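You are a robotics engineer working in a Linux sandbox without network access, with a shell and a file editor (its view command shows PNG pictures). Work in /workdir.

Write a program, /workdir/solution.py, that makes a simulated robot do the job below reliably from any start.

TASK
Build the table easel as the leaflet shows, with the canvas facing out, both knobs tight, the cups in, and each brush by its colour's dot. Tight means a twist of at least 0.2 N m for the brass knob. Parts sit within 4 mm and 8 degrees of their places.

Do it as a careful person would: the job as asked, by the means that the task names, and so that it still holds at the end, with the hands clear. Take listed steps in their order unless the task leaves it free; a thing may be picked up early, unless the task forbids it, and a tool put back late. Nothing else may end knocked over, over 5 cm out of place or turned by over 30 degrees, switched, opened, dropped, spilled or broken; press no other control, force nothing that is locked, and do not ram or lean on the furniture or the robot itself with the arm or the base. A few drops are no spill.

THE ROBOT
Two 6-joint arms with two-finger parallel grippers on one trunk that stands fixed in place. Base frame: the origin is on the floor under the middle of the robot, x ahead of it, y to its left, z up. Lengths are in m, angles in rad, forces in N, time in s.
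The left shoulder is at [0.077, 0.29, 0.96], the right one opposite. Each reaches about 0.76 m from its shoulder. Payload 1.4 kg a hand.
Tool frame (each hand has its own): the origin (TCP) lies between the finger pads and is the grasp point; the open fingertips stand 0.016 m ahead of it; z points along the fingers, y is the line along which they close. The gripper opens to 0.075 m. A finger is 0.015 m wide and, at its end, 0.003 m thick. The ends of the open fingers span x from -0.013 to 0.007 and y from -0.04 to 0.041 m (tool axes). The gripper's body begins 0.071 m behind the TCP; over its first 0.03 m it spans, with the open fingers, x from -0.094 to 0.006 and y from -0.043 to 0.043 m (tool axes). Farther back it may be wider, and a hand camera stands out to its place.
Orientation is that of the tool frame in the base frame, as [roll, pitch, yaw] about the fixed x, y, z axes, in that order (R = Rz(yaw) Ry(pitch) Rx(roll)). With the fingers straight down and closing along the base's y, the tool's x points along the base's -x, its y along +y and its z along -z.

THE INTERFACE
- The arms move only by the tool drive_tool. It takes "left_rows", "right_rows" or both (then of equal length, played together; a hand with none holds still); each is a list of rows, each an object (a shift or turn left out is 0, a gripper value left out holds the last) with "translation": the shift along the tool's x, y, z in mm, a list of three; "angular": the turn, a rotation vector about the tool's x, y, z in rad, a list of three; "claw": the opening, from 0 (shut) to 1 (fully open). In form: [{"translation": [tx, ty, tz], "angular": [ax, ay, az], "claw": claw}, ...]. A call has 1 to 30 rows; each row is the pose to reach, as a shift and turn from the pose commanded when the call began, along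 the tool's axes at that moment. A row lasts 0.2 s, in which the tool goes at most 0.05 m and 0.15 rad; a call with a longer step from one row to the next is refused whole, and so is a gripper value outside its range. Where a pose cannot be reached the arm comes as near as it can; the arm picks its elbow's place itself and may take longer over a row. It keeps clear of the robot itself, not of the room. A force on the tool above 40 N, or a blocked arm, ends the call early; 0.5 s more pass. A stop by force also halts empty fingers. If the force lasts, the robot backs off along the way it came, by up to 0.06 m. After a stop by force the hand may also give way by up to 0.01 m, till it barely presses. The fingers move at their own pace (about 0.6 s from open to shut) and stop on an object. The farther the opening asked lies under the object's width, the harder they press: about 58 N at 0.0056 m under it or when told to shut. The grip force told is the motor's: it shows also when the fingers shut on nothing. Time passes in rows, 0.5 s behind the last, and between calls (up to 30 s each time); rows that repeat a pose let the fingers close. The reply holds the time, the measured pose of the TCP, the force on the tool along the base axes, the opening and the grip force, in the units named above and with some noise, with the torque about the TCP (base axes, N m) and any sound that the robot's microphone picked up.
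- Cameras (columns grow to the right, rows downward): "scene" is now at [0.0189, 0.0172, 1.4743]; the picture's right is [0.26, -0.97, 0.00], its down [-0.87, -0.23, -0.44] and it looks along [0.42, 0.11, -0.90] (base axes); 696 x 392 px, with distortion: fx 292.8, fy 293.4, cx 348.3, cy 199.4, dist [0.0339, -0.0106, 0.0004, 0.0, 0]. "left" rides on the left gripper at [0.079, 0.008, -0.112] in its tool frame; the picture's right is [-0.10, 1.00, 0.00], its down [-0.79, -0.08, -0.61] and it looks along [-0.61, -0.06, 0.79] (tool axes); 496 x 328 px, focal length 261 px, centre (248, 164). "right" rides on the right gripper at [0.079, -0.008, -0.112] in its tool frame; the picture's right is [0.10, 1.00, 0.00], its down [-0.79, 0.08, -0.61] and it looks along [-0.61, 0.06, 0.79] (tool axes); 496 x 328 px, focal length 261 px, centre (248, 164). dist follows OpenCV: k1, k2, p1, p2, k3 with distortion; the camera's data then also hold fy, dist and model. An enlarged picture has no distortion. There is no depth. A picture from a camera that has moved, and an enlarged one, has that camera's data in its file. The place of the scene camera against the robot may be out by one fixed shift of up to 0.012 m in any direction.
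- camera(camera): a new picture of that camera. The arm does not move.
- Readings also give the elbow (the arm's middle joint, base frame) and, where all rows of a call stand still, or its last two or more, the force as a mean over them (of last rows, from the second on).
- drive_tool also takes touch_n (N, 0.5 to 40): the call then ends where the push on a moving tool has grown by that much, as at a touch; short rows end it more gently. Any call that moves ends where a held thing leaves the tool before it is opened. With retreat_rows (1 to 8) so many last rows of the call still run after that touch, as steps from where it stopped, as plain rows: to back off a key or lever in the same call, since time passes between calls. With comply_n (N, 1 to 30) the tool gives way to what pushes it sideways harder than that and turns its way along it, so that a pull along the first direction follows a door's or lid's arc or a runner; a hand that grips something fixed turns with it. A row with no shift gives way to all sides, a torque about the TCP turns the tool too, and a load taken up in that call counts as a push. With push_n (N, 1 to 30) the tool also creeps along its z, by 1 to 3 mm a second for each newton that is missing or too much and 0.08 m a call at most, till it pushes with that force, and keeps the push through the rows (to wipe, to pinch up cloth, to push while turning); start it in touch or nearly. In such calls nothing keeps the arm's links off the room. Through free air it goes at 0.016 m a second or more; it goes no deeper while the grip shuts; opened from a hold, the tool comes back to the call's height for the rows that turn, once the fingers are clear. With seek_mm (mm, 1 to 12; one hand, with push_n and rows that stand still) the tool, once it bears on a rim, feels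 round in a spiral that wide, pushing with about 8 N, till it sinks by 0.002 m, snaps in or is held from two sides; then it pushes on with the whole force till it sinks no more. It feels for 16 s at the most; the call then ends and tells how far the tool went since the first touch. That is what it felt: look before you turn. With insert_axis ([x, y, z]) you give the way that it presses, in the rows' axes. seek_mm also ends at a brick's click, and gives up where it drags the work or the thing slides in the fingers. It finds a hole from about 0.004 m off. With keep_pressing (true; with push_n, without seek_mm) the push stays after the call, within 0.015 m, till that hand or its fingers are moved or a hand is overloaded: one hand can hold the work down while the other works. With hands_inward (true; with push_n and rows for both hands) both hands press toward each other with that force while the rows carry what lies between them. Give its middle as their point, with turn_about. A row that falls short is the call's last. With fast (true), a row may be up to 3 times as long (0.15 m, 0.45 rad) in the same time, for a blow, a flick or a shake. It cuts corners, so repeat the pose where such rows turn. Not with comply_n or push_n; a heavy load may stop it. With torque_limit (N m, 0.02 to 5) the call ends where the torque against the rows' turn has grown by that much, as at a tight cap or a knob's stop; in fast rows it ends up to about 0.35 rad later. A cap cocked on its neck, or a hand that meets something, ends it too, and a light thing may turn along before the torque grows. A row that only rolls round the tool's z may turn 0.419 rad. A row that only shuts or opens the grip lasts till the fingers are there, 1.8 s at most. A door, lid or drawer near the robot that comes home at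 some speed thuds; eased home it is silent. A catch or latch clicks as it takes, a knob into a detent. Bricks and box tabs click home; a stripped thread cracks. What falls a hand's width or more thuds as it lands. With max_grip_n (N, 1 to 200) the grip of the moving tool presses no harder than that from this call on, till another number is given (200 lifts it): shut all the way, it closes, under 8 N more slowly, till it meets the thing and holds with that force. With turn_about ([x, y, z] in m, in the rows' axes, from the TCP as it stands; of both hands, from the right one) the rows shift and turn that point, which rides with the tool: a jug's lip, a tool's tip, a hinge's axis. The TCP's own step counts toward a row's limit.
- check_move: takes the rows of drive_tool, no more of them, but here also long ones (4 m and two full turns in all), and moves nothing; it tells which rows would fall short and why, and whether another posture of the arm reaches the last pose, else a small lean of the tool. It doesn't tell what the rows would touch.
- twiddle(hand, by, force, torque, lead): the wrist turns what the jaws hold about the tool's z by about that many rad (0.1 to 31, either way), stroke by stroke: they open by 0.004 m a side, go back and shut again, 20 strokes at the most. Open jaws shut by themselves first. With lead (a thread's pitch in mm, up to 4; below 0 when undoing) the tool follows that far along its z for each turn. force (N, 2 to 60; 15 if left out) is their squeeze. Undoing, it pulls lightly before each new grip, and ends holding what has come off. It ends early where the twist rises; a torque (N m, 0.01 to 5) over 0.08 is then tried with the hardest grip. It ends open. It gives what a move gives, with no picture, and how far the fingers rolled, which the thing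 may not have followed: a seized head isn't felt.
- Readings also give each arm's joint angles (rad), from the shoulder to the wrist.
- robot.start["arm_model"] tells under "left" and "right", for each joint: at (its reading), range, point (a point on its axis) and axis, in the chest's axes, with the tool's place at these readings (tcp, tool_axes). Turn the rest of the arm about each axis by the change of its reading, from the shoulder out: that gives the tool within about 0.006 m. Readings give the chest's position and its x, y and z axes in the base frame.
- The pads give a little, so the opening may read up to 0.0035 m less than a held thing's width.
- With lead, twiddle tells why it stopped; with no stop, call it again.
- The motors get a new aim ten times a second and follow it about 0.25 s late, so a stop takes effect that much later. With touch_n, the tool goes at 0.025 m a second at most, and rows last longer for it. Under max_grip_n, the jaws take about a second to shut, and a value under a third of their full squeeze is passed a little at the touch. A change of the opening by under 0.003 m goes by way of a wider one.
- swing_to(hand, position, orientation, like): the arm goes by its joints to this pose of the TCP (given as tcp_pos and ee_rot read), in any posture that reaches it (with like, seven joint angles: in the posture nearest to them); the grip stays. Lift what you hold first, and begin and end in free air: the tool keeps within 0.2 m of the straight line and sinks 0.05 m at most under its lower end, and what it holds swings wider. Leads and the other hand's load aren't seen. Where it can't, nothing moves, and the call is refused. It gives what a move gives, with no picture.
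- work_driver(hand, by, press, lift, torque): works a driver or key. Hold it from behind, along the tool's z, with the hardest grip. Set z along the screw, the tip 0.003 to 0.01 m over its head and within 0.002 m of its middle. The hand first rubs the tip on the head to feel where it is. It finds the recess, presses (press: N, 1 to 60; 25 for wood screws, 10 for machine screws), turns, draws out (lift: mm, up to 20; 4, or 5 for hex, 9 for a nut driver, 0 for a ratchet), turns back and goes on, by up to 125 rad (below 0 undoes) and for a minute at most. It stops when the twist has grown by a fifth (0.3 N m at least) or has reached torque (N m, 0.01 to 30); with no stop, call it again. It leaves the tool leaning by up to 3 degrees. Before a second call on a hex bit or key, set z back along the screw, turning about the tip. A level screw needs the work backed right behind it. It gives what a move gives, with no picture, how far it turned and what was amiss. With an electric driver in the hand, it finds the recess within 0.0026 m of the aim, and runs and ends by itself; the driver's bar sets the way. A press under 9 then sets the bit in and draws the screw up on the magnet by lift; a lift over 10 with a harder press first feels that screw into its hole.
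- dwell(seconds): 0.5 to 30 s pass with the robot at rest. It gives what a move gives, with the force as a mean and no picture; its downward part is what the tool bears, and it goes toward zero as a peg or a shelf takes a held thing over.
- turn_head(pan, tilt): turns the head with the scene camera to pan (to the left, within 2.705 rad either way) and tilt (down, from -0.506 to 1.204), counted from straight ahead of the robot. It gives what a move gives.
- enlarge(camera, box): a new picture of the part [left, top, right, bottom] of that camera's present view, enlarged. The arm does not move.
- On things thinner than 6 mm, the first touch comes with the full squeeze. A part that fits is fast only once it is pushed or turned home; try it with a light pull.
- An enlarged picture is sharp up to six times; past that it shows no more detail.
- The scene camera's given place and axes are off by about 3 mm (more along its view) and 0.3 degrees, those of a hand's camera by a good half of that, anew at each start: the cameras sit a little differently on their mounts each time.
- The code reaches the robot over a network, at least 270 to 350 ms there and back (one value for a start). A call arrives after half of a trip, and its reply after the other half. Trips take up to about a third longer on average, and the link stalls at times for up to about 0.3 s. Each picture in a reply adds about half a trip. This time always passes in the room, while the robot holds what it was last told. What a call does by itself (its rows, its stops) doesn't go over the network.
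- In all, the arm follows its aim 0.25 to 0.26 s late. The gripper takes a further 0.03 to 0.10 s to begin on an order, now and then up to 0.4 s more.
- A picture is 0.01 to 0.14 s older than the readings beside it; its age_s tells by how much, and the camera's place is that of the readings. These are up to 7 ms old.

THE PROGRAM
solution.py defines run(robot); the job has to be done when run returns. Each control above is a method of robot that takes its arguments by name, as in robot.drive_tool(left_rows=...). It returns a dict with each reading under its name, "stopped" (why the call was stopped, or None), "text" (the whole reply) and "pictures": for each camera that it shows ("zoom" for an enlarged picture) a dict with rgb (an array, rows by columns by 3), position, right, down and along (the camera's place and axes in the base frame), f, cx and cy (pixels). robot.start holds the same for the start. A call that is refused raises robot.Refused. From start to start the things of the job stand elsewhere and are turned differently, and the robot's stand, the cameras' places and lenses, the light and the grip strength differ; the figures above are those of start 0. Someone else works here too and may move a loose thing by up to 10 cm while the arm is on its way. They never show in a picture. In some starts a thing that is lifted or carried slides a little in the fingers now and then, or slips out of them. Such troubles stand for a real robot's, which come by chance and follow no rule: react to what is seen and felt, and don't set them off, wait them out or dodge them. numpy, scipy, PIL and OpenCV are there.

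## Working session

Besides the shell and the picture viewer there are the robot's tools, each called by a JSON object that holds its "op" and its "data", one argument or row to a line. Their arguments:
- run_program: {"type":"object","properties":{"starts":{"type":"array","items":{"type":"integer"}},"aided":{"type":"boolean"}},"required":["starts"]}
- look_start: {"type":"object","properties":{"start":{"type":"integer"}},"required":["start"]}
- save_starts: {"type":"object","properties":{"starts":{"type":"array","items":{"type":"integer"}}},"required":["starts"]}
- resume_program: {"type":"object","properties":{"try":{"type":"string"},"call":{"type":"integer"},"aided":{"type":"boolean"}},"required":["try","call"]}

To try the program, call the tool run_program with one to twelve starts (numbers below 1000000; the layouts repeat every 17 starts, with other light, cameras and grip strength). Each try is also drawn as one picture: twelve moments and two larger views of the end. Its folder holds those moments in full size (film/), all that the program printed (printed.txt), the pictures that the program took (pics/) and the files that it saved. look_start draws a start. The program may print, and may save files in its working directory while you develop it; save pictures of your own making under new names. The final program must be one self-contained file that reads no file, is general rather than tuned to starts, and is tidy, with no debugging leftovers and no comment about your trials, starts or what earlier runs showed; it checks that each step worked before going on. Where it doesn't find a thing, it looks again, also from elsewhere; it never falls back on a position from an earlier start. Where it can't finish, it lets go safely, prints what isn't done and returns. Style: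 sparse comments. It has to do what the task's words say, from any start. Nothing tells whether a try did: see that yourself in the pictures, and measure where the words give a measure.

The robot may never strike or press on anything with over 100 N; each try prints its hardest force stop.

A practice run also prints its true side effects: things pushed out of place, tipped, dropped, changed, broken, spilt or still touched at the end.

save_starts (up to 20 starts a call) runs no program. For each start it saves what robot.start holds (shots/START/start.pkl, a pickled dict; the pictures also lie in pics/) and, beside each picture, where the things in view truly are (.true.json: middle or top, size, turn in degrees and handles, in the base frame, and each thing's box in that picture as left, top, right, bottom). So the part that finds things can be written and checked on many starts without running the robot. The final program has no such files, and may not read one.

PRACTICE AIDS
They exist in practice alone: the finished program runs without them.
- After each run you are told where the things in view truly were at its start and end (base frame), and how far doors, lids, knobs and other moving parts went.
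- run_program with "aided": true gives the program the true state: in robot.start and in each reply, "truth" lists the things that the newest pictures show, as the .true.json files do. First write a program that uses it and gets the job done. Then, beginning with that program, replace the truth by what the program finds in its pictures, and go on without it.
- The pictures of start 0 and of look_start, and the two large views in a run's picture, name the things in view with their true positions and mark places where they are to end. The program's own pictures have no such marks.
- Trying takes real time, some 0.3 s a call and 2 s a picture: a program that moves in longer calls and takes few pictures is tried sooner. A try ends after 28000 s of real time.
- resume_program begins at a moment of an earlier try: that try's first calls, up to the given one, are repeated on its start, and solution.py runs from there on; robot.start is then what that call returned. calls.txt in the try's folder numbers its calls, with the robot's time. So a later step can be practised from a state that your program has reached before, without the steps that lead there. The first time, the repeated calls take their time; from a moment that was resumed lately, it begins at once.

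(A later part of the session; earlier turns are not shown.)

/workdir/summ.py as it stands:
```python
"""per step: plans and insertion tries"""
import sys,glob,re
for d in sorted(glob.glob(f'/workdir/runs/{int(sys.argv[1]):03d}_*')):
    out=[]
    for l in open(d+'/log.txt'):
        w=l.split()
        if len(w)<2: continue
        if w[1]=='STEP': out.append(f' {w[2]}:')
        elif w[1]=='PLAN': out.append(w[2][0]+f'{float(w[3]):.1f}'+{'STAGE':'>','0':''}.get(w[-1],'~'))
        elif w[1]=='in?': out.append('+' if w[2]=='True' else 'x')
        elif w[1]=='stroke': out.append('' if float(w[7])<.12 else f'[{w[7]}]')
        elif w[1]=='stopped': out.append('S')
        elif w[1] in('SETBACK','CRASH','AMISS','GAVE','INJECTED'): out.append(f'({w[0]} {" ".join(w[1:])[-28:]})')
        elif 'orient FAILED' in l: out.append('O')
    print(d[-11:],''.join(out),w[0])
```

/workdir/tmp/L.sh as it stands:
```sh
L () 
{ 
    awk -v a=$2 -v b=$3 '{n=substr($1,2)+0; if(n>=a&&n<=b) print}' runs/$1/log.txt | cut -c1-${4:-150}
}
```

{"op": "run_program", "data": {
  "starts": [21,25,33,27],
  "aided": true
}}

```text
start 21: the program ran to its end; ended at 1996 s after 980 calls; force stops 0; side effects: none; picture: runs/023_start21/film.png
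truly, at the start (base frame, m): easel upright middle [0.54, -0.19, 0.863], turned -90.0 degrees; ledge peg middle [0.344, -0.22, 0.756], turned -90.0 degrees; easel upright middle [0.47, -0.19, 0.863], turned -90.0 degrees; ledge peg middle [0.344, -0.28, 0.756], turned -90.0 degrees; bottom brace middle [0.44, 0.19, 0.765], turned 0.0 degrees; canvas ledge middle [0.44, 0.254, 0.771], turned 0.0 degrees; canvas clamp middle [0.493, 0.464, 0.746], turned 1.0 degrees; top rail middle [0.44, 0.39, 0.764], turned 0.0 degrees; painted canvas middle [0.55, -0.325, 0.799], turned -90.0 degrees; dipping cup middle [0.393, -0.166, 0.769], turned -92.0 degrees; dipping cup middle [0.4, -0.277, 0.769], turned -90.0 degrees; red stencil brush middle [0.475, -0.345, 0.802], turned -90.0 degrees; yellow stencil brush middle [0.475, -0.255, 0.802], turned -90.0 degrees; green stencil brush middle [0.475, -0.39, 0.802], turned -90.0 degrees; blue stencil brush middle [0.475, -0.3, 0.802], turned -90.0 degrees; brass knob middle [0.311, -0.357, 0.756], turned -12.0 degrees
truly, at the end (base frame, m): easel upright middle [0.468, -0.071, 0.868], turned -91.0 degrees; ledge peg middle [0.465, -0.071, 0.807], turned -85.0 degrees; easel upright middle [0.469, 0.069, 0.868], turned -90.0 degrees; ledge peg middle [0.466, 0.069, 0.807], turned -86.0 degrees; bottom brace middle [0.47, -0.001, 0.783], turned -90.0 degrees; canvas ledge middle [0.463, -0.001, 0.825], turned -90.0 degrees; canvas clamp middle [0.461, -0.001, 0.928], turned -90.0 degrees; top rail middle [0.467, -0.001, 0.964], turned -90.0 degrees; painted canvas middle [0.454, -0.003, 0.876], turned -90.0 degrees; dipping cup middle [0.377, 0.03, 0.777], turned -49.0 degrees; dipping cup middle [0.377, -0.03, 0.777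], turned -84.0 degrees; red stencil brush middle [0.377, 0.117, 0.81], turned 45.0 degrees; yellow stencil brush middle [0.378, 0.08, 0.81], turned 29.0 degrees; green stencil brush middle [0.377, -0.08, 0.81], turned -46.0 degrees; blue stencil brush middle [0.376, -0.119, 0.81], turned -30.0 degrees; brass knob middle [0.467, -0.071, 0.976], turned 34.0 degrees
right upright: the held thing left the tool
canvas: the held thing left the tool
left cup: the held thing left the tool
red brush: the held thing left the tool

start 25: the program ran to its end; ended at 863 s after 383 calls; force stops 0; side effects: none; picture: runs/023_start25/film.png
truly, at the start (base frame, m): easel upright middle [0.49, -0.14, 0.863], turned -90.0 degrees; ledge peg middle [0.294, -0.17, 0.756], turned -90.0 degrees; easel upright middle [0.42, -0.14, 0.863], turned -90.0 degrees; ledge peg middle [0.294, -0.23, 0.756], turned -90.0 degrees; bottom brace middle [0.39, 0.24, 0.765], turned 0.0 degrees; canvas ledge middle [0.39, 0.304, 0.771], turned 0.0 degrees; canvas clamp middle [0.39, 0.387, 0.761], turned -180.0 degrees; top rail middle [0.39, 0.44, 0.764], turned 0.0 degrees; painted canvas middle [0.5, -0.275, 0.799], turned -90.0 degrees; dipping cup middle [0.249, -0.127, 0.769], turned 139.0 degrees; dipping cup middle [0.371, -0.225, 0.769], turned -30.0 degrees; red stencil brush middle [0.425, -0.295, 0.802], turned -90.0 degrees; yellow stencil brush middle [0.425, -0.205, 0.802], turned -90.0 degrees; green stencil brush middle [0.425, -0.34, 0.802], turned -90.0 degrees; blue stencil brush middle [0.425, -0.25, 0.802], turned -90.0 degrees; brass knob middle [0.266, -0.316, 0.756], turned 27.0 degrees
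truly, at the end (base frame, m): easel upright middle [0.42, -0.021, 0.868], turned -90.0 degrees; ledge peg middle [0.388, -0.009, 0.789], turned -85.0 degrees; easel upright middle [0.421, 0.119, 0.868], turned -90.0 degrees; ledge peg middle [0.417, 0.119, 0.807], turned -90.0 degrees; bottom brace middle [0.42, 0.049, 0.783], turned -90.0 degrees; canvas ledge middle [0.39, 0.304, 0.771], turned 0.0 degrees; canvas clamp middle [0.39, 0.387, 0.761], turned 180.0 degrees; top rail middle [0.39, 0.44, 0.764], turned 0.0 degrees; painted canvas middle [0.5, -0.275, 0.799], turned -90.0 degrees; dipping cup middle [0.249, -0.127, 0.769], turned 139.0 degrees; dipping cup middle [0.371, -0.225, 0.769], turned -30.0 degrees; red stencil brush middle [0.425, -0.295, 0.802], turned -90.0 degrees; yellow stencil brush middle [0.425, -0.205, 0.802], turned -90.0 degrees; green stencil brush middle [0.425, -0.34, 0.802], turned -90.0 degrees; blue stencil brush middle [0.425, -0.25, 0.802], turned -90.0 degrees; brass knob middle [0.266, -0.316, 0.756], turned 27.0 degrees
brace: the held thing left the tool
brace: it is not seen in the hand
brace: it is not where it was
left peg: the held thing left the tool
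left peg: it is not where it was
right peg: no grasp serves
right peg: no grasp serves
right peg: no grasp serves
right peg: no grasp serves
right peg: no grasp serves
right peg: no grasp serves
right peg: no grasp serves
right peg: no grasp serves

start 33: the program ran to its end; ended at 2343 s after 1139 calls; force stops 1, the hardest at 40 N; side effects: none; picture: runs/023_start33/film.png
truly, at the start (base frame, m): easel upright middle [0.49, -0.19, 0.863], turned -90.0 degrees; ledge peg middle [0.294, -0.22, 0.756], turned -90.0 degrees; easel upright middle [0.42, -0.19, 0.863], turned -90.0 degrees; ledge peg middle [0.294, -0.28, 0.756], turned -90.0 degrees; bottom brace middle [0.39, 0.19, 0.765], turned 0.0 degrees; canvas ledge middle [0.39, 0.254, 0.771], turned 0.0 degrees; canvas clamp middle [0.345, 0.453, 0.746], turned -180.0 degrees; top rail middle [0.39, 0.39, 0.764], turned 0.0 degrees; painted canvas middle [0.5, -0.325, 0.799], turned -90.0 degrees; dipping cup middle [0.369, -0.222, 0.769], turned 100.0 degrees; dipping cup middle [0.366, -0.289, 0.769], turned 42.0 degrees; red stencil brush middle [0.425, -0.345, 0.802], turned -90.0 degrees; yellow stencil brush middle [0.425, -0.255, 0.802], turned -90.0 degrees; green stencil brush middle [0.425, -0.39, 0.802], turned -90.0 degrees; blue stencil brush middle [0.425, -0.3, 0.802], turned -90.0 degrees; brass knob middle [0.244, -0.357, 0.756], turned -19.0 degrees
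truly, at the end (base frame, m): easel upright middle [0.419, -0.07, 0.868], turned -91.0 degrees; ledge peg middle [0.416, 0.071, 0.807], turned -87.0 degrees; easel upright middle [0.42, 0.07, 0.868], turned -90.0 degrees; ledge peg middle [0.415, -0.07, 0.807], turned -86.0 degrees; bottom brace middle [0.42, 0.0, 0.783], turned -90.0 degrees; canvas ledge middle [0.413, 0.0, 0.825], turned -90.0 degrees; canvas clamp middle [0.412, 0.001, 0.929], turned -90.0 degrees; top rail middle [0.419, 0.0, 0.964], turned -90.0 degrees; painted canvas middle [0.404, -0.001, 0.876], turned -90.0 degrees; dipping cup middle [0.327, 0.031, 0.777], turned 116.0 degrees; dipping cup middle [0.327, -0.03, 0.777], turned 78.0 degrees; red stencil brush middle [0.327, 0.118, 0.81], turned -30.0 degrees; yellow stencil brush middle [0.327, 0.081, 0.81], turned 30.0 degrees; green stencil brush middle [0.327, -0.08, 0.81], turned -126.0 degrees; blue stencil brush middle [0.327, -0.117, 0.81], turned -34.0 degrees; brass knob middle [0.419, -0.07, 0.976], turned -23.0 degrees
ledge: the held thing left the tool
ledge: stopped in row 13 (left hand): the force on the tool passed its limit at 40 N (the readings are from after the stop); the commanded pose is now the measured one
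top rail: the held thing left the tool
right knob: the held thing left the tool
right cup: the held thing left the tool
green brush: the held thing left the tool
green brush: the grasp missed
green brush: it is not where it was
green brush: the grasp missed

start 27: the program ran to its end; ended at 605 s after 301 calls; force stops 0; side effects: easel peg1 on the floor; picture: runs/023_start27/film.png
truly, at the start (base frame, m): easel upright middle [0.49, -0.14, 0.863], turned -90.0 degrees; ledge peg middle [0.294, -0.17, 0.756], turned -90.0 degrees; easel upright middle [0.42, -0.14, 0.863], turned -90.0 degrees; ledge peg middle [0.294, -0.23, 0.756], turned -90.0 degrees; bottom brace middle [0.39, 0.24, 0.765], turned 0.0 degrees; canvas ledge middle [0.39, 0.304, 0.771], turned 0.0 degrees; canvas clamp middle [0.39, 0.387, 0.761], turned -180.0 degrees; top rail middle [0.39, 0.44, 0.764], turned 0.0 degrees; painted canvas middle [0.5, -0.275, 0.799], turned -90.0 degrees; dipping cup middle [0.276, -0.127, 0.769], turned 174.0 degrees; dipping cup middle [0.369, -0.151, 0.769], turned -156.0 degrees; red stencil brush middle [0.425, -0.295, 0.802], turned -90.0 degrees; yellow stencil brush middle [0.425, -0.205, 0.802], turned -90.0 degrees; green stencil brush middle [0.425, -0.34, 0.802], turned -90.0 degrees; blue stencil brush middle [0.425, -0.25, 0.802], turned -90.0 degrees; brass knob middle [0.29, -0.286, 0.756], turned 125.0 degrees
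truly, at the end (base frame, m): easel upright middle [0.42, -0.02, 0.868], turned -90.0 degrees; easel upright middle [0.42, 0.12, 0.868], turned -90.0 degrees; ledge peg middle [0.417, 0.121, 0.807], turned -91.0 degrees; bottom brace middle [0.42, 0.051, 0.783], turned -90.0 degrees; canvas ledge middle [0.39, 0.304, 0.771], turned 0.0 degrees; canvas clamp middle [0.39, 0.387, 0.761], turned -180.0 degrees; top rail middle [0.39, 0.44, 0.764], turned 0.0 degrees; painted canvas middle [0.5, -0.275, 0.799], turned -90.0 degrees; dipping cup middle [0.276, -0.127, 0.769], turned 174.0 degrees; dipping cup middle [0.369, -0.151, 0.769], turned -156.0 degrees; red stencil brush middle [0.425, -0.295, 0.802], turned -90.0 degrees; yellow stencil brush middle [0.425, -0.205, 0.802], turned -90.0 degrees; green stencil brush middle [0.425, -0.34, 0.802], turned -90.0 degrees; blue stencil brush middle [0.425, -0.25, 0.802], turned -90.0 degrees; brass knob middle [0.29, -0.286, 0.756], turned 125.0 degrees; brass knob middle [0.233, -0.325, 0.751], turned 80.0 degrees
right peg: the held thing left the tool
right peg: no grasp serves
right peg: no grasp serves
right peg: no grasp serves
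right peg: no grasp serves
right peg: no grasp serves
right peg: no grasp serves
right peg: no grasp serves
```

```bash
cd /workdir && python summ.py 23; grep -h INJECTED runs/023*/log.txt; . tmp/L.sh; L 023_start25 100 383 170 | grep -v "orient \(s\|l\|r\)\|reach \[\|route\|follow base\|rub " | head -150
```

```text
023_start21  0: 1:r1.3+ 2:r1.3(#103  [48.2 -146.2 181.6] w 19.00)(#110 the held thing left the tool)r1.5+ 3:l3.0+ 4:r2.6>r2.8+ 5:r4.6~+r1.2+ 6:l2.5+ 7:r1.9(#335 as [78.9 -324.4 84.1] w 0.00)(#339 the held thing left the tool)r3.4+ 8:l1.8+ 9:l1.1O++ 10:r1.6+ 11:[0.69][0.62] 12:r1.9+ 13:S[0.14][0.15][0.38][0.68] 14:r1.1(#753  [-32.8 -176.9 327.5] w 0.00)(#757 the held thing left the tool)l1.4+ 15:r1.1+ 16:r2.0(#837 ed [5.9 -345.6 83.8] w 13.00)(#844 the held thing left the tool)r2.4+ 17:r1.9+ 18:r1.6+ 19:r1.6+ 20: #980
023_start25  0: 1:r1.4+ 2:r1.3+ 3:l2.1(#147 e [-29.9 163.2 325.4] w 0.00)(#151 the held thing left the tool)l3.9>(#183 e it is not seen in the hand)l2.9>(#189 brace it is not where it was)l5.0>r3.1+ 4:r2.7>r2.4(#295 g [-27.6 -65.7 289.3] w 0.00)(#299 the held thing left the tool)l3.6(#313 t peg it is not where it was)r2.8>r4.8+ 5:(#370 CK right peg no grasp serves)(#371 CK right peg no grasp serves)(#372 CK right peg no grasp serves)(#373 CK right peg no grasp serves)(#374 CK right peg no grasp serves)(#375 CK right peg no grasp serves)(#376 CK right peg no grasp serves)(#377 CK right peg no grasp serves)(#377 GAVE UP right peg) #383
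023_start27  0: 1:r1.4+++l1.2+ 2:r1.3+ 3:l2.1+ 4:r2.9>l2.2+ 5:r2.7>(#274  [-119.7 -30.7 182.7] w 0.00)(#278 the held thing left the tool)(#293 CK right peg no grasp serves)(#294 CK right peg no grasp serves)(#295 CK right peg no grasp serves)(#296 CK right peg no grasp serves)(#297 CK right peg no grasp serves)(#298 CK right peg no grasp serves)(#299 CK right peg no grasp serves)(#299 GAVE UP right peg) #301
023_start33  0: 1:r1.3+ 2:r1.2+ 3:l2.5+ 4:r2.7>r3.7+ 5:r2.6>r2.3+ 6:l2.1(#281 e [-14.1 233.0 283.1] w 0.00)(#285 the held thing left the tool)l3.8+S(#339 pose is now the measured one) 7:r1.6+ 8:l2.7>l1.3+ 9:l0.9(#455 il [-28.9 389.6 43.6] w 0.00)(#459 the held thing left the tool)l1.1+ 10:r2.0+ 11:[0.26][0.79][0.77] 12:r2.0(#650  [-176.2 -358.1 36.8] w 0.00)(#654 the held thing left the tool)l1.9+ 13:S[0.14]S[0.27]S[0.27] 14:r1.1+ 15:r1.1(#852 p [-103.6 -39.5 81.2] w 0.00)(#856 the held thing left the tool)l1.2+ 16:r2.0+ 17:r1.9+ 18:r1.5(#969 n [19.1 -298.5 238.9] w 0.00)(#973 the held thing left the tool)r4.7>(#996 green brush the grasp missed)r3.9(#1008 brush it is not where it was)r5.7>(#1030 green brush the grasp missed)r6.3>l4.3+ 19:r1.5+ 20: #1139
#103 INJECTED drop upright [48.2 -146.2 181.6] w 19.00
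#335 INJECTED drop canvas [78.9 -324.4 84.1] w 0.00
#753 INJECTED drop cup [-32.8 -176.9 327.5] w 0.00
#837 INJECTED drop red [5.9 -345.6 83.8] w 13.00
#147 INJECTED drop brace [-29.9 163.2 325.4] w 0.00
#295 INJECTED drop peg [-27.6 -65.7 289.3] w 0.00
#274 INJECTED drop peg [-119.7 -30.7 182.7] w 0.00
#281 INJECTED drop ledge [-14.1 233.0 283.1] w 0.00
#455 INJECTED drop rail [-28.9 389.6 43.6] w 0.00
#650 INJECTED drop knob [-176.2 -358.1 36.8] w 0.00
#852 INJECTED drop cup [-103.6 -39.5 81.2] w 0.00
#969 INJECTED drop green [19.1 -298.5 238.9] w 0.00
#103   orient none right 6 0.88
#103   follow upright r51:0.98/-0.0 s0:0.00/0.0 col 0.69 x2 0.01 [0.1 -0.0 0.0 -0.1 -0.3 0.1]
#103   follow upright r64:0.96/-0.2 s184:0.90/0.4 col 0.96 x2 4.16 [0.1 0.1 0.3 -10.2 11.8 -4.3]
#103      true [0.0 -69.0 157.0] err [-0.5 -0.1 -1.0] tilt 0.1/1 dyaw 0.3
#103   doubt 4.15
#106   follow upright l82:0.78/-0.0 col 0.95 x2 0.24 [1.5 0.2 0.4 0.5 -9.1 -2.2]
#106      true [0.0 -69.0 157.0] err [-0.1 -0.1 -0.6] tilt 0.6/1 dyaw 0.2
#107   follow upright l124:0.65/0.4 col 0.92 x2 1.40 [-0.2 0.2 -0.9 1.2 1.3 -1.4]
#107      true [0.0 -69.0 157.0] err [-0.2 0.0 -1.6] tilt 0.5/1 dyaw 0.1
#107   doubt 0.92
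#110   follow upright l81:0.76/-0.0 col 0.95 x2 0.05 [0.0 -0.0 0.0 -0.1 -0.1 -0.3]
#110      true [0.0 -69.0 157.0] err [-0.2 0.0 -1.5] tilt 0.5/1 dyaw 0.1
#111   follow upright l123:0.71/0.1 col 0.92 x2 1.55 [-0.1 0.0 0.2 0.1 1.0 -4.5]
#111      true [-1.0 -69.0 157.0] err [0.8 0.0 -1.3] tilt 0.5/1 dyaw -0.2
#115   follow upright r51:0.98/0.3 s0:0.00/0.0 l153:0.73/0.3 col 0.82 x2 4.73 [0.5 -0.2 1.0 -2.1 -1.5 -0.8]
#115      true [-1.0 -68.0 148.0] err [-0.0 0.0 -0.9] tilt 0.2/0 dyaw -0.6
#115   hover 28.11 [-1.1 1.8 0.0 -2.6 0.3 6.4]
#123   relax 1.05 [1.7 1.1 0.0 2.5 -13.6 -4.8] F [-0.2 0.3 1.0] lag [0.9 3.3 1.2 -3.1 4.6 2.4]
#126   follow upright r51:0.98/0.4 s0:0.00/0.0 l97:0.76/0.6 col 0.83 x2 0.61 [-0.5 -0.3 0.0 -2.8 6.6 -0.7]
#126      true [-1.0 -70.0 119.0] err [0.5 0.3 0.0] tilt 0.5/0 dyaw -0.2
#126   in? True 0.02 [0.2 -0.2 0.0 -5.6 -6.1 -3.1]
#130   follow upright r106:0.99/0.1 s13:0.95/0.0 col 0.94 x2 0.13 [-0.1 0.2 0.3 5.3 2.6 1.3]
#130      true [0.0 -70.0 119.0] err [-0.3 -0.1 0.3] tilt 0.2/0 dyaw -0.1
#130 RESULT upright [0.2 -0.0 0.3 -0.4 -3.5 -1.9]
#130 STEP 3 brace real 354 cpu 29
#131 PLAN left 2.09 [-2.7 22.8 18.5] z [2.0 -2.6 -9.4] jaws 49.56 seat 0.00 0
#137   follow brace l141:0.98/-0.9 col 0.95 x2 0.41 [0.2 0.3 -0.1 5.1 -2.0 -0.0]
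#137      true [-30.0 190.0 16.0] err [0.2 0.0 -0.1] tilt 0.3/0 dyaw -0.0
#139   follow brace l150:0.99/0.0 col 0.95 x2 0.16 [-0.2 -0.3 -0.0 -1.2 1.9 -0.6]
#139      true [-30.0 190.0 16.0] err [0.0 -0.2 -0.1] tilt 0.2/0 dyaw -0.0
#141 gripped 32.40 33.56 58.90 [0.1 -0.3 0.7]
#142   lift [1.0 -0.5 0.2 -1.2 -4.5 -0.0]
#143   follow brace l154:0.95/0.0 col 0.95 x2 0.03 [0.0 -0.1 -0.0 -1.6 -1.5 -0.5]
#143      true [-29.0 190.0 51.0] err [-0.0 -0.2 0.0] tilt 0.4/0 dyaw 0.1
#147 INJECTED drop brace [-29.9 163.2 325.4] w 0.00
#151 SETBACK brace the held thing left the tool
#152   follow upright s64:0.80/0.0 col 0.95 x2 0.26 [0.0 -0.1 0.0 0.5 5.3 1.4]
#152   follow knob s31:0.87/0.2 col 0.97 x2 0.22 [-0.1 0.2 0.1 -0.4 -4.6 0.1]
#159   follow brace s236:0.63/-2.7 col 0.95 x2 6.86 [1.9 2.6 -1.4 98.1 -19.5 0.3]
#159   detour 0 [0, np.int64(6)] [3.7 4.0] 12824
#159   detour 1 [0, np.int64(7)] [3.7 4.0] 15310
#159   detour 2 [0, np.int64(4)] [3.9 3.1] 17967
#159   detour 3 [0, np.int64(5)] [3.9 3.1] 20591
#159 PLAN left 3.94 [-1.9 -31.8 19.6] z [-1.4 -1.7 -9.8] jaws 49.13 seat 0.00 STAGE
#162   follow brace l146:0.67/0.4 col 0.95 x2 1.17 [-1.1 -0.1 1.2 -22.1 1.3 3.1]
#162      true [-30.0 156.0 12.0] err [2.3 1.5 -4.5] tilt 6.0/23 dyaw -0.4
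#165 gripped 32.90 33.13 57.70 [0.7 -0.6 1.2]
#166   lift [-0.9 0.6 -1.2 0.1 2.6 0.7]
#167 follow UNSURE brace l146:0.56/1.4 col 0.95 x2 8.21 [0.0 0.0 0.0 0.0 0.0 0.0]
#167      true [-31.0 159.0 46.0] err [2.5 -1.1 -5.0] tilt 5.8/20 dyaw -1.5
#172 follow FAILED brace l151:0.52/-0.0 s286:0.33/0.8 col 0.88 x2 7.92 [0.0 0.0 0.0 0.0 0.0 0.0]
#172      true [-39.0 4.0 70.0] err [-1.4 -2.4 -4.4] tilt 0.1/25 dyaw -0.9
#172 follow FAILED brace l152:0.64/0.3 s284:0.32/0.0 col 0.93 x2 8.49 [0.0 0.0 0.0 0.0 0.0 0.0]
#174   follow brace l158:0.65/-0.0 col 0.95 x2 7.21 [0.6 0.6 2.4 28.0 142.3 12.6]
#174      true [-39.0 4.0 70.0] err [0.2 -2.0 -2.2] tilt 8.4/25 dyaw -0.2
#179   follow brace l157:0.88/0.1 s152:0.78/-0.5 col 0.96 x2 41.58 [-1.9 -2.0 1.7 -224.4 30.1 -3.1]
#179      true [-31.0 155.0 43.0] err [0.2 -0.0 -0.4] tilt 7.3/11 dyaw -0.3
#181   relax 30.50 [43.4 -1.9 0.0 -74.4 -156.3 44.0] F [0.4 1.6 -0.2] lag [-12.1 -2.0 -2.9 -2.7 4.0 -0.5]
#183 SETBACK brace it is not seen in the hand
#184 follow UNSURE brace s45:0.59/-0.5 col 0.92 x2 6.45 [0.0 0.0 0.0 0.0 0.0 0.0]
#184   follow knob s31:0.89/0.2 col 0.97 x2 0.05 [-0.0 0.1 0.2 2.7 -3.4 0.0]
#184   detour 0 [0, np.int64(6)] [3.0 4.2] 13668
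#184   detour 1 [0, np.int64(7)] [3.0 4.2] 15525
#184   detour 2 [0, np.int64(4)] [2.9 3.3] 17217
#184   detour 3 [0, np.int64(5)] [2.9 3.3] 18889
#184   detour 4 [0, np.int64(2)] [2.9 3.4] 20557
#184   detour 5 [0, np.int64(3)] [2.9 3.4] 22221
#184 PLAN left 2.91 [-0.0 13.8 17.3] z [0.0 -3.4 -9.4] jaws 47.80 seat 0.00 STAGE
#188 follow FAILED brace l121:0.37/-0.8 col 0.75 x2 8.50 [0.0 0.0 0.0 0.0 0.0 0.0]
#188      true [16.0 158.0 11.0] err [-0.8 -2.9 26.9] tilt 11.1/20 dyaw 1.5
#189 follow FAILED brace s142:0.51/-1.3 col 0.92 x2 12.86 [0.0 0.0 0.0 0.0 0.0 0.0]
#189 SETBACK brace it is not where it was
#190   follow knob s31:0.88/0.1 col 0.97 x2 0.02 [-0.0 0.0 0.1 -0.6 -1.4 0.0]
#197   follow brace s239:0.96/0.3 col 0.85 x2 1.07 [-0.3 0.2 0.4 42.4 2.1 1.6]
#197   detour 0 [0, np.int64(6)] [4.8 4.0] 11602
#197   detour 1 [0, np.int64(7)] [4.8 4.0] 14070
#197   detour 2 [0, np.int64(4)] [5.0 3.2] 16589
#197   detour 3 [0, np.int64(5)] [5.0 3.2] 19056
#197 PLAN left 5.04 [-1.9 -31.8 19.6] z [-1.4 -1.7 -9.8] jaws 43.13 seat 0.00 STAGE
#200   follow brace l146:0.81/-0.8 col 0.95 x2 2.04 [-0.6 -1.2 1.3 -12.1 -3.7 2.9]
#200      true [16.0 158.0 11.0] err [1.2 -0.5 -2.7] tilt 14.4/20 dyaw 0.2
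#202 gripped 32.40 33.13 58.00 [-1.3 0.2 0.9]
#203   lift [-1.4 0.2 0.1 2.3 3.0 -0.6]
#204   follow brace l152:0.79/-1.0 col 0.95 x2 2.66 [-0.3 -1.0 1.1 -12.8 -1.5 0.8]
#204      true [15.0 158.0 46.0] err [1.4 -0.7 -2.4] tilt 13.6/19 dyaw 0.4
#209   follow brace l147:0.69/0.6 s288:0.82/-0.3 col 0.96 x2 19.16 [1.3 1.9 1.9 19.6 -58.4 -4.6]
#209      true [-39.0 1.0 68.0] err [-0.5 0.2 0.3] tilt 3.6/6 dyaw 0.4
#211   relax 0.84 [-1.2 1.9 0.0 5.7 5.7 0.6] F [-1.5 0.5 0.1] lag [-1.2 0.9 -0.1 -0.9 0.0 -0.3]
#215   follow brace l148:0.91/-0.2 s381:0.92/-0.3 col 0.98 x2 0.85 [-0.0 0.9 -0.5 -5.9 -5.5 2.6]
#215      true [-41.0 2.0 34.0] err [-0.1 0.0 0.1] tilt 0.0/0 dyaw -0.1
#215 RESULT brace [-1.2 2.8 0.3 -0.2 0.2 3.1]
#216 doubt rail 40 0.00
#216 follow FAILED rail s40:0.00/0.0 col 0.25 x2 0.00 [0.0 0.0 0.0 0.0 0.0 0.0]
#216   follow knob s31:0.89/0.2 col 0.97 x2 0.04 [-0.0 0.1 0.2 1.9 -2.7 0.0]
#216 suspect clamp 20 0.02 0.75
#217 follow FAILED clamp s45:0.04/-0.0 col 0.75 x2 0.01 [0.0 0.0 0.0 0.0 0.0 0.0]
#217 suspect rail 40 0.00 0.25
#218 follow FAILED rail s102:0.00/0.0 col 0.25 x2 0.01 [0.0 0.0 0.0 0.0 0.0 0.0]
#227   follow clamp s319:0.99/-0.2 col 0.96 x2 0.02 [0.2 0.2 -0.4 -0.1 -1.0 -0.5]
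#228   follow rail s298:0.97/-0.0 col 0.97 x2 0.01 [-0.0 -0.0 0.1 2.8 0.1 0.0]
#228 PLAN right 3.15 [-2.7 -4.9 18.5] z [1.9 4.2 -8.9] jaws 43.56 seat 0.00 0
#232   follow brace r117:0.98/0.0 col 0.75 x2 0.13 [0.2 -0.1 -0.1 -1.7 1.2 -0.8]
#232   follow clamp r46:0.94/-0.3 col 0.69 x2 0.96 [0.9 1.0 -2.0 1.5 -5.0 -2.6]
#232   follow rail r40:0.69/-0.0 col 0.50 x2 0.08 [0.2 0.3 -0.5 1.7 -1.1 -0.7]
#232      true [-41.0 2.0 34.0] err [0.0 -0.1 0.0] tilt 0.1/0 dyaw -0.2
#234   follow brace r129:0.98/0.2 col 0.75 x2 0.03 [-0.1 -0.1 -0.1 0.1 0.8 0.3]
#234      true [-41.0 2.0 34.0] err [-0.0 -0.2 -0.0] tilt 0.1/0 dyaw -0.2
#237 gripped 32.40 33.56 58.30 [-0.2 -0.7 0.8]
#238   lift [1.1 1.2 -1.0 -6.2 0.0 -0.5]
#239   follow brace r136:0.96/0.2 col 0.81 x2 0.15 [0.0 -0.3 -0.3 4.3 -0.4 -1.7]
#239      true [-43.0 4.0 67.0] err [0.4 -0.0 -0.0] tilt 0.7/1 dyaw -0.2
#244   follow brace r135:0.92/-0.3 s227:0.86/-0.1 col 0.90 x2 0.65 [-0.1 -0.4 0.6 1.1 -3.4 1.6]
#244      true [-3.0 -2.0 253.0] err [0.8 -0.3 -0.3] tilt 0.5/1 dyaw 0.1
#244   doubt 0.39
#247   follow brace r135:0.92/-0.1 s233:0.84/0.0 col 0.97 x2 0.54 [-0.1 0.2 -0.2 0.4 -1.9 0.3]
#247      true [-1.0 -2.0 244.0] err [0.4 0.2 -0.2] tilt 0.1/0 dyaw -0.2
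#247   hover 209.82 [-1.3 -0.8 0.0 0.3 1.0 1.8]
#257   relax -0.29 [-0.8 1.0 0.0 5.5 -0.2 3.7] F [-1.0 -1.0 0.5] lag [2.5 2.2 2.7 -0.6 -2.2 0.3]
#259   follow brace r71:0.82/-0.5 s133:0.83/-0.3 col 0.93 x2 1.09 [-0.1 -0.3 0.3 -7.3 -6.1 1.1]
#259      true [0.0 0.0 34.0] err [-0.3 -0.3 0.4] tilt 0.3/1 dyaw 0.0
#259   in? True 0.52 [-0.4 0.7 0.0 -0.2 -5.2 5.6]
#263   follow brace r49:0.94/0.0 s137:0.81/-0.3 col 0.93 x2 0.19 [-0.0 0.1 -0.3 3.0 2.0 2.7]
#263      true [0.0 0.0 34.0] err [-0.3 -0.3 0.2] tilt 0.2/0 dyaw 0.2
#263 RESULT brace [-0.5 0.8 0.3 2.8 -3.1 8.6]
#263 STEP 4 left peg real 1203 cpu 455
#264   follow knob s19:0.88/-0.0 col 0.96 x2 0.11 [-0.0 -0.1 0.0 1.0 0.6 -0.0]
#264   detour 1 [0, np.int64(395)] [2.8 4.2] 583
#264   detour 2 [0, np.int64(355)] [3.6 2.5] 644
#264   detour 3 [0, np.int64(368)] [2.6 5.8] 733
#264   detour 4 [0, np.int64(351)] [2.8 2.5] 788
#264   detour 5 [0, np.int64(382)] [2.7 2.5] 825
#264   detour 6 [0, np.int64(415)] [2.7 2.5] 881
#264   detour 7 [0, np.int64(296)] [2.7 3.5] 918
#264   detour 8 [0, np.int64(253)] [2.8 2.7] 967
#264   detour 10 [0, np.int64(385)] [3.1 2.8] 1066
#264   detour 12 [0, np.int64(393)] [2.7 2.6] 1151
#264   detour 13 [0, np.int64(255)] [2.8 2.9] 1189
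#264   detour 14 [0, np.int64(323)] [2.8 2.8] 1229
#264   detour 15 [0, np.int64(343)] [2.8 3.4] 1268
#264   detour 16 [0, np.int64(501)] [2.8 2.7] 1306
#264   detour 17 [0, np.int64(289)] [3.0 2.4] 1364
#264 PLAN right 2.66 [-11.4 0.0 -11.0] z [0.4 0.8 -10.0] jaws 30.00 seat 0.05 STAGE
#268   follow peg r45:0.92/-0.1 col 0.98 x2 0.02 [0.2 -0.0 -0.0 0.0 0.3 1.8]
#268   follow knob r20:0.80/-0.6 col 0.95 x2 1.53 [0.9 -1.1 -2.3 -11.4 -0.8 0.0]
#268      true [-126.0 -220.0 7.0] err [0.6 0.0 -0.2] tilt 90.6/90
#270 gripped 13.00 14.00 58.00 [1.0 1.1 0.8]
#271   lift [-0.4 -0.2 -0.4 -3.8 4.0 0.9]
#272   follow peg r40:0.94/-0.4 col 0.85 x2 0.20 [0.5 0.0 -0.1 -0.1 2.7 -3.7]
#272      true [-126.0 -220.0 42.0] err [0.6 -0.2 -1.2] tilt 90.9/90
#276   follow peg r37:0.95/-0.3 s0:0.00/0.0 col 0.72 x2 0.10 [0.1 0.2 -0.3 -4.2 2.4 -1.9]
```

```bash
cd /workdir; ls; wc -l src/*
```

```text
__pycache__
build.py
dev.py
ed.py
fstat.py
harness.py
jerr.py
mock.py
mont.py
pics
plot.py
py
runs
shots
solution.py
src
start0
state.py
stiff.py
stub.py
summ.py
tmp
      0 src/__pycache__
    129 src/a_geom.py
     74 src/b_kin.py
    188 src/c_shape.py
    151 src/d_models.py
     11 src/devlog.py
    282 src/e_vision.py
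    378 src/f_robot.py
    308 src/g_world.py
    396 src/h_plan.py
    279 src/i_hand.py
    245 src/j_job.py
   2441 total
```

```bash
cd /workdir; cat src/j_job.py
```

```text
from i_hand import *  #dev


# ---------------------------------------------------------------- the job

class Job(Handler):
    def survey(self):
        for arm in self.arms:
            arm.swing_to(self.parking(arm))
            arm.parked = True
        for pan, tilt in ((0.1, 1.0), (0.5, 0.9), (-0.4, 0.9), (0.0, 0.7)):
            if self.find_kit(self.head.turn(pan, tilt)):
                break
        else:
            raise Setback('the board with the base was not found')
        views = self.overviews()
        for thing in self.things[1:]:
            self.find(thing, views[1::-1] + views[2:] if thing.kind in BARS else views)
        self.brush_holes = self.read_dots()
        for arm in self.arms:
            self.carry_out('a first look', lambda: self.calibrate(arm))

    def calibrate(self, arm):
        """Learns how an arm and its camera truly stand, from its fingers and two views of the board."""
        for x, y, z, yaw, tilt in ((-0.2, 0.3, 0.25, 0.0, 0.15), (-0.17, 0.38, 0.16, -0.5, 0.35)):
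            place = apply(self.kit, [x, y * arm.side, z])
            place[0] = max(place[0], 0.29)
            self.travel(arm, pose(place, tool_axes(yaw * arm.side, tilt)), OPENING)
            view = arm.picture()
            fit = self.weigh([view], arm.fingers)
            self.belief.learn(fit)
            note('fingers', fit.count, fit.match, arm.errors[7] / MM)  #dev
            self.look([view])
        self.park(arm)
        return True

    def read_dots(self):
        """For each colour, the hole that has its dot."""
        dots = apply(self.base.T, np.array([(DOT_X, y, BASE_TOP) for _, y in BRUSH_HOLES]) * MM)
        view = self.head.picture(dots)
        self.orient(view)
        rgb = np.median(view.rgb[view.pixels(view.project(dots[:, None] + circle(12) * 2 * MM))], axis=1) * self.head.gains
        hues = cv2.cvtColor(rgb[None].astype(np.float32), cv2.COLOR_RGB2HSV)[0, :, 0]
        order = min(itertools.permutations(BRUSH_COLOURS),
                    key=lambda colours: norm(wrap((hues - [np.mean(PAINTS[c][0]) for c in colours]) * DEG)))
        note('dots', hues, order)  #dev
        return dict(zip(order, BRUSH_HOLES))

    def seek(self, things, hints=(), needed=False):
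        """Looks for parts from above; for a needed one also with the hands' cameras, all round the board."""
        for arm in self.arms:
            self.park(arm)
        views = self.overviews()
        if any([self.find(thing, views, hints) for thing in things]) or not needed:
            return
        for x, y in itertools.product((-0.12, 0.06), (-0.12, 0.12, -0.3, 0.3, -0.5, 0.5)):
            arm = self.arms[y < 0]
            self.park(self.other(arm))
            if self.view_from_hand(arm, apply(self.kit, [x, y, 0.03]), distances=(0.3, 0.36), dips=(45, 55, 65, 80)):
                view = arm.picture()
                self.look([view])
                if any(self.find(thing, [view], hints) for thing in things):
                    return
        raise Setback('it was not found')

    # Where the parts belong

    def nearest(self, kind, y):
        fitted = [t for t in self.things if t.kind == kind and t.fitted]
        return min(fitted, key=lambda t: norm(t.T[:3, 3] - apply(self.base.T, EY * y * MM)))

    def across(self, z):
        """The frame midway between the uprights, z mm above their feet."""
        a, b = (apply(self.nearest('upright', y).T, EZ * z * MM) for y in POSTS)
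        return pose((a + b) / 2, rot(EZ * (heading(a - b) - math.pi / 2)))

    def hole_seats(self, x, y, depth=WELL_DEPTH, forces=(3, 5)):
        return [Seat(lambda d: self.base.T @ at_mm(x, y, BASE_TOP - depth + d), depth, forces, 2.5)]

    def peg_seats(self, y):
        def short(d):
            T = self.nearest('upright', y).T
            T = T @ spin(EZ, 180 * (T[:3, 0] @ self.kit[:3, 0] < 0))
            return T @ at_mm(-7 - d, 0, PEG_HOLE) @ spin(EY, 90)
        seat = Seat(short, 28, (3, 5), 2.5)
        return [seat, seat.stretch(seat.start, 14, 2.4)]

    def bar_seats(self, z):
        """Over the thin studs a bar may lean toward the robot, which lets the arm reach farther."""
        def leaning(most):
            def short(d):
                lean = np.interp(z + d, (175, 195, 212), (0, min(most, 5), most)) * np.clip(d / 15, 0, 1)
                return self.across(z + d + 6) @ spin(EY, -lean) @ at_mm(z=-6)
            return Seat(short, STUD_TIP - z, (1, 2, 4), 1.0, most / 15, 183 - z)
        return [leaning(most) for most in (0, 8, 15)]

    def canvas_seats(self):
        def leaning(most):
            def short(d):
                return self.across(LEDGE_AT + 11.8 + d) @ at_mm(-14.8) @ spin(EY, -np.interp(d, (0, 12), (most / 3, most)))
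            return Seat(short, 11.8, (1,), 0.5, most / 10, -9)
        return [leaning(most) for most in (3, 7, 11)]

    def knob_seats(self, y, start=RAIL_TOP + THREAD):
        return [Seat(lambda d: self.nearest('upright', y).T @ at_mm(z=start + d), STUD_TIP - start, (1,), 1.0)]

    # The steps

    def steps(self):
        """The leaflet's steps, each a name and an action that tells whether the step is done."""
        def fit(name, kind, seats, *where):
            return name, lambda: self.fit(kind, seats(*where))

        def tighten(y):
            self.keep_up()
            knob = self.nearest('knob', y)
            self.tighten(knob, self.nearest('upright', y))
            knob.seats = self.knob_seats(y, RAIL_TOP)
            return True

        sides = list(zip(('left ', 'right '), POSTS, CUP_HOLES))
        return [
            ('board within reach', self.bring_near),
            *[fit(side + 'upright', 'upright', self.hole_seats, 0, y, MORTISE_DEPTH, (3, 6, 9)) for side, y, _ in sides],
            fit('brace', 'brace', self.bar_seats, MORTISE_DEPTH),
            *[fit(side + 'peg', 'peg', self.peg_seats, y) for side, y, _ in sides],
            fit('ledge', 'ledge', self.bar_seats, LEDGE_AT),
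            fit('canvas', 'canvas', self.canvas_seats),
            fit('clamp', 'clamp', self.bar_seats, LEDGE_AT + 111.6),
            fit('top rail', 'rail', self.bar_seats, SHOULDER),
            *[step for side, y, _ in sides for step in (
                fit(side + 'knob', 'knob', self.knob_seats, y), (side + 'knob tight', lambda y=y: tighten(y)))],
            *[fit(side + 'cup', 'cup', self.hole_seats, *hole) for side, _, hole in sides],
            *[fit(colour + ' brush', colour, lambda c: self.hole_seats(*self.brush_holes[c]), colour) for colour in BRUSH_COLOURS],
            ('last look', self.inspect)]

    def bring_near(self):
        """Draws a far board a little nearer, once no part lies in its way."""
        distance = np.mean([(inv(arm.mount) @ self.kit)[0, 3] for arm in self.arms])
        note('distance', distance / MM)  #dev
        if distance < 0.548:
            return True
        self.keep_up()
        missing = [t for t in self.things if t.place is None]
        if missing:
            self.seek(missing)
        outlines = {t: apply(inv(self.kit) @ t.T, t.shape.points)[:, :2] for t in self.known()}
        off_mat = [t for t, X in outlines.items() if MAT.outside(X, 2).max() > 8 * MM]
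        for thing in off_mat:
            if MAT.outside(outlines[thing] + [0.06, 0], 2).min() < 5 * MM:
                spots = [seat for seat, in self.stages(thing) if abs(seat.short(0)[2, 2] - thing.T[2, 2]) < 0.5]
                spots.sort(key=lambda seat: seat.cost + 3 * norm(seat.short(0)[:3, 3] - thing.middle))
                self.move(self.plan([thing], spots[:12]))
                return False
        try:
            self.draw_board(min(42, (distance - 0.52) / MM))
        finally:
            self.keep_up()
            for thing in off_mat:
                thing.forget()
            self.seek(off_mat)
        return True

    def fit(self, kind, seats):
        """Makes one move with a part of that kind. True once one is home."""
        def loose():
            return [t for t in self.known() if t.kind == kind and not t.fitted]

        gone = self.keep_up()
        if gone and loose():
            self.seek(gone)
        missing = [t for t in self.things if t.kind == kind and t.place is None]
        if missing:
            self.seek(missing, [seats[0].short(d) for d in np.arange(0, seats[0].depth, 4)], not loose())
        if not any(seats[0].has(thing) for thing in loose()):
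            begun = [t for t in loose() if seats[0].engages(t)]
            rest = [seat.stretch(seat.left(t), 0) for t in begun for seat in seats]
            plan = self.plan(begun or loose(), rest or seats)
            note('PLAN', plan.arm.name, plan.cost, plan.grasp.G[:3, 3] / MM, 'z', (plan.seat.short(0) @ plan.twin @ plan.grasp.G)[:3, 2] * 10, 'jaws', plan.approach[0] / MM, 'seat', plan.seat.cost, plan.seat.stop if plan.seat.forces else 'STAGE')  #dev
            self.mishaps.append(plan)
            self.move(plan)
            self.mishaps.pop()
        for thing in loose():
            if seats[0].has(thing):
                thing.fitted, thing.seats, self.mishaps = True, seats, []
                if kind == 'upright':
                    thing.put(pose(seats[0].short(0)[:3, 3], thing.T[:3, :3]), spread(3, 0.012))
                return True
        return False

    def looks_right(self, thing, view):
        seat = thing.seats[0]
        thing.blur(spread(0.7, 0.01))
        if self.follow(thing, [view]) is not False and seat.has(thing, 4, 4, 8):
            return True
        thing.put(seat.short(0) @ seat.twin(thing), spread(2, 0.02))
        return self.confirm(thing, self.head) is not False and seat.has(thing, 4, 6, 8)

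    def inspect(self):
        """Looks over the finished easel. A cup or brush that is no longer home is put back."""
        for arm in self.arms:
            self.park(arm)
        self.keep_up()
        view = self.head.picture(np.vstack([apply(t.T, t.shape.points) for t in self.things if t.fitted]), 0.01)
        self.orient(view)
        for thing in self.things[1:]:
            if thing.fitted and self.looks_right(thing, view):
                continue
            note('AMISS', thing.kind)  #dev
            if thing.kind not in ('cup', *BRUSH_COLOURS):
                print('The %s does not look right.' % thing.kind)
                continue
            if thing.fitted:
                thing.fitted = False
                thing.forget()
            if not self.fit(thing.kind, thing.seats):
                return False
        return True

    def carry_out(self, name, action):
        for _ in range(8):
            try:
                if action():
                    return True
            except (Setback, self.robot.Refused) as trouble:
                print('%s: %s' % (name, trouble))
                note('SETBACK', name, trouble)  #dev
        return False

    def withdraw(self):
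        for arm in self.arms:
            self.carry_out('hands clear', lambda: self.park(arm) or True)


def run(robot):
    job = Job(robot)
    steps = job.steps()
    try:
        job.survey()
        while steps and job.carry_out(*steps[0]):
            steps.pop(0)
        job.withdraw()
    except (Setback, robot.Refused) as trouble:
        print(trouble)
    print('Not done: ' + ', '.join(name for name, _ in steps) if steps else 'The easel is built.')
```

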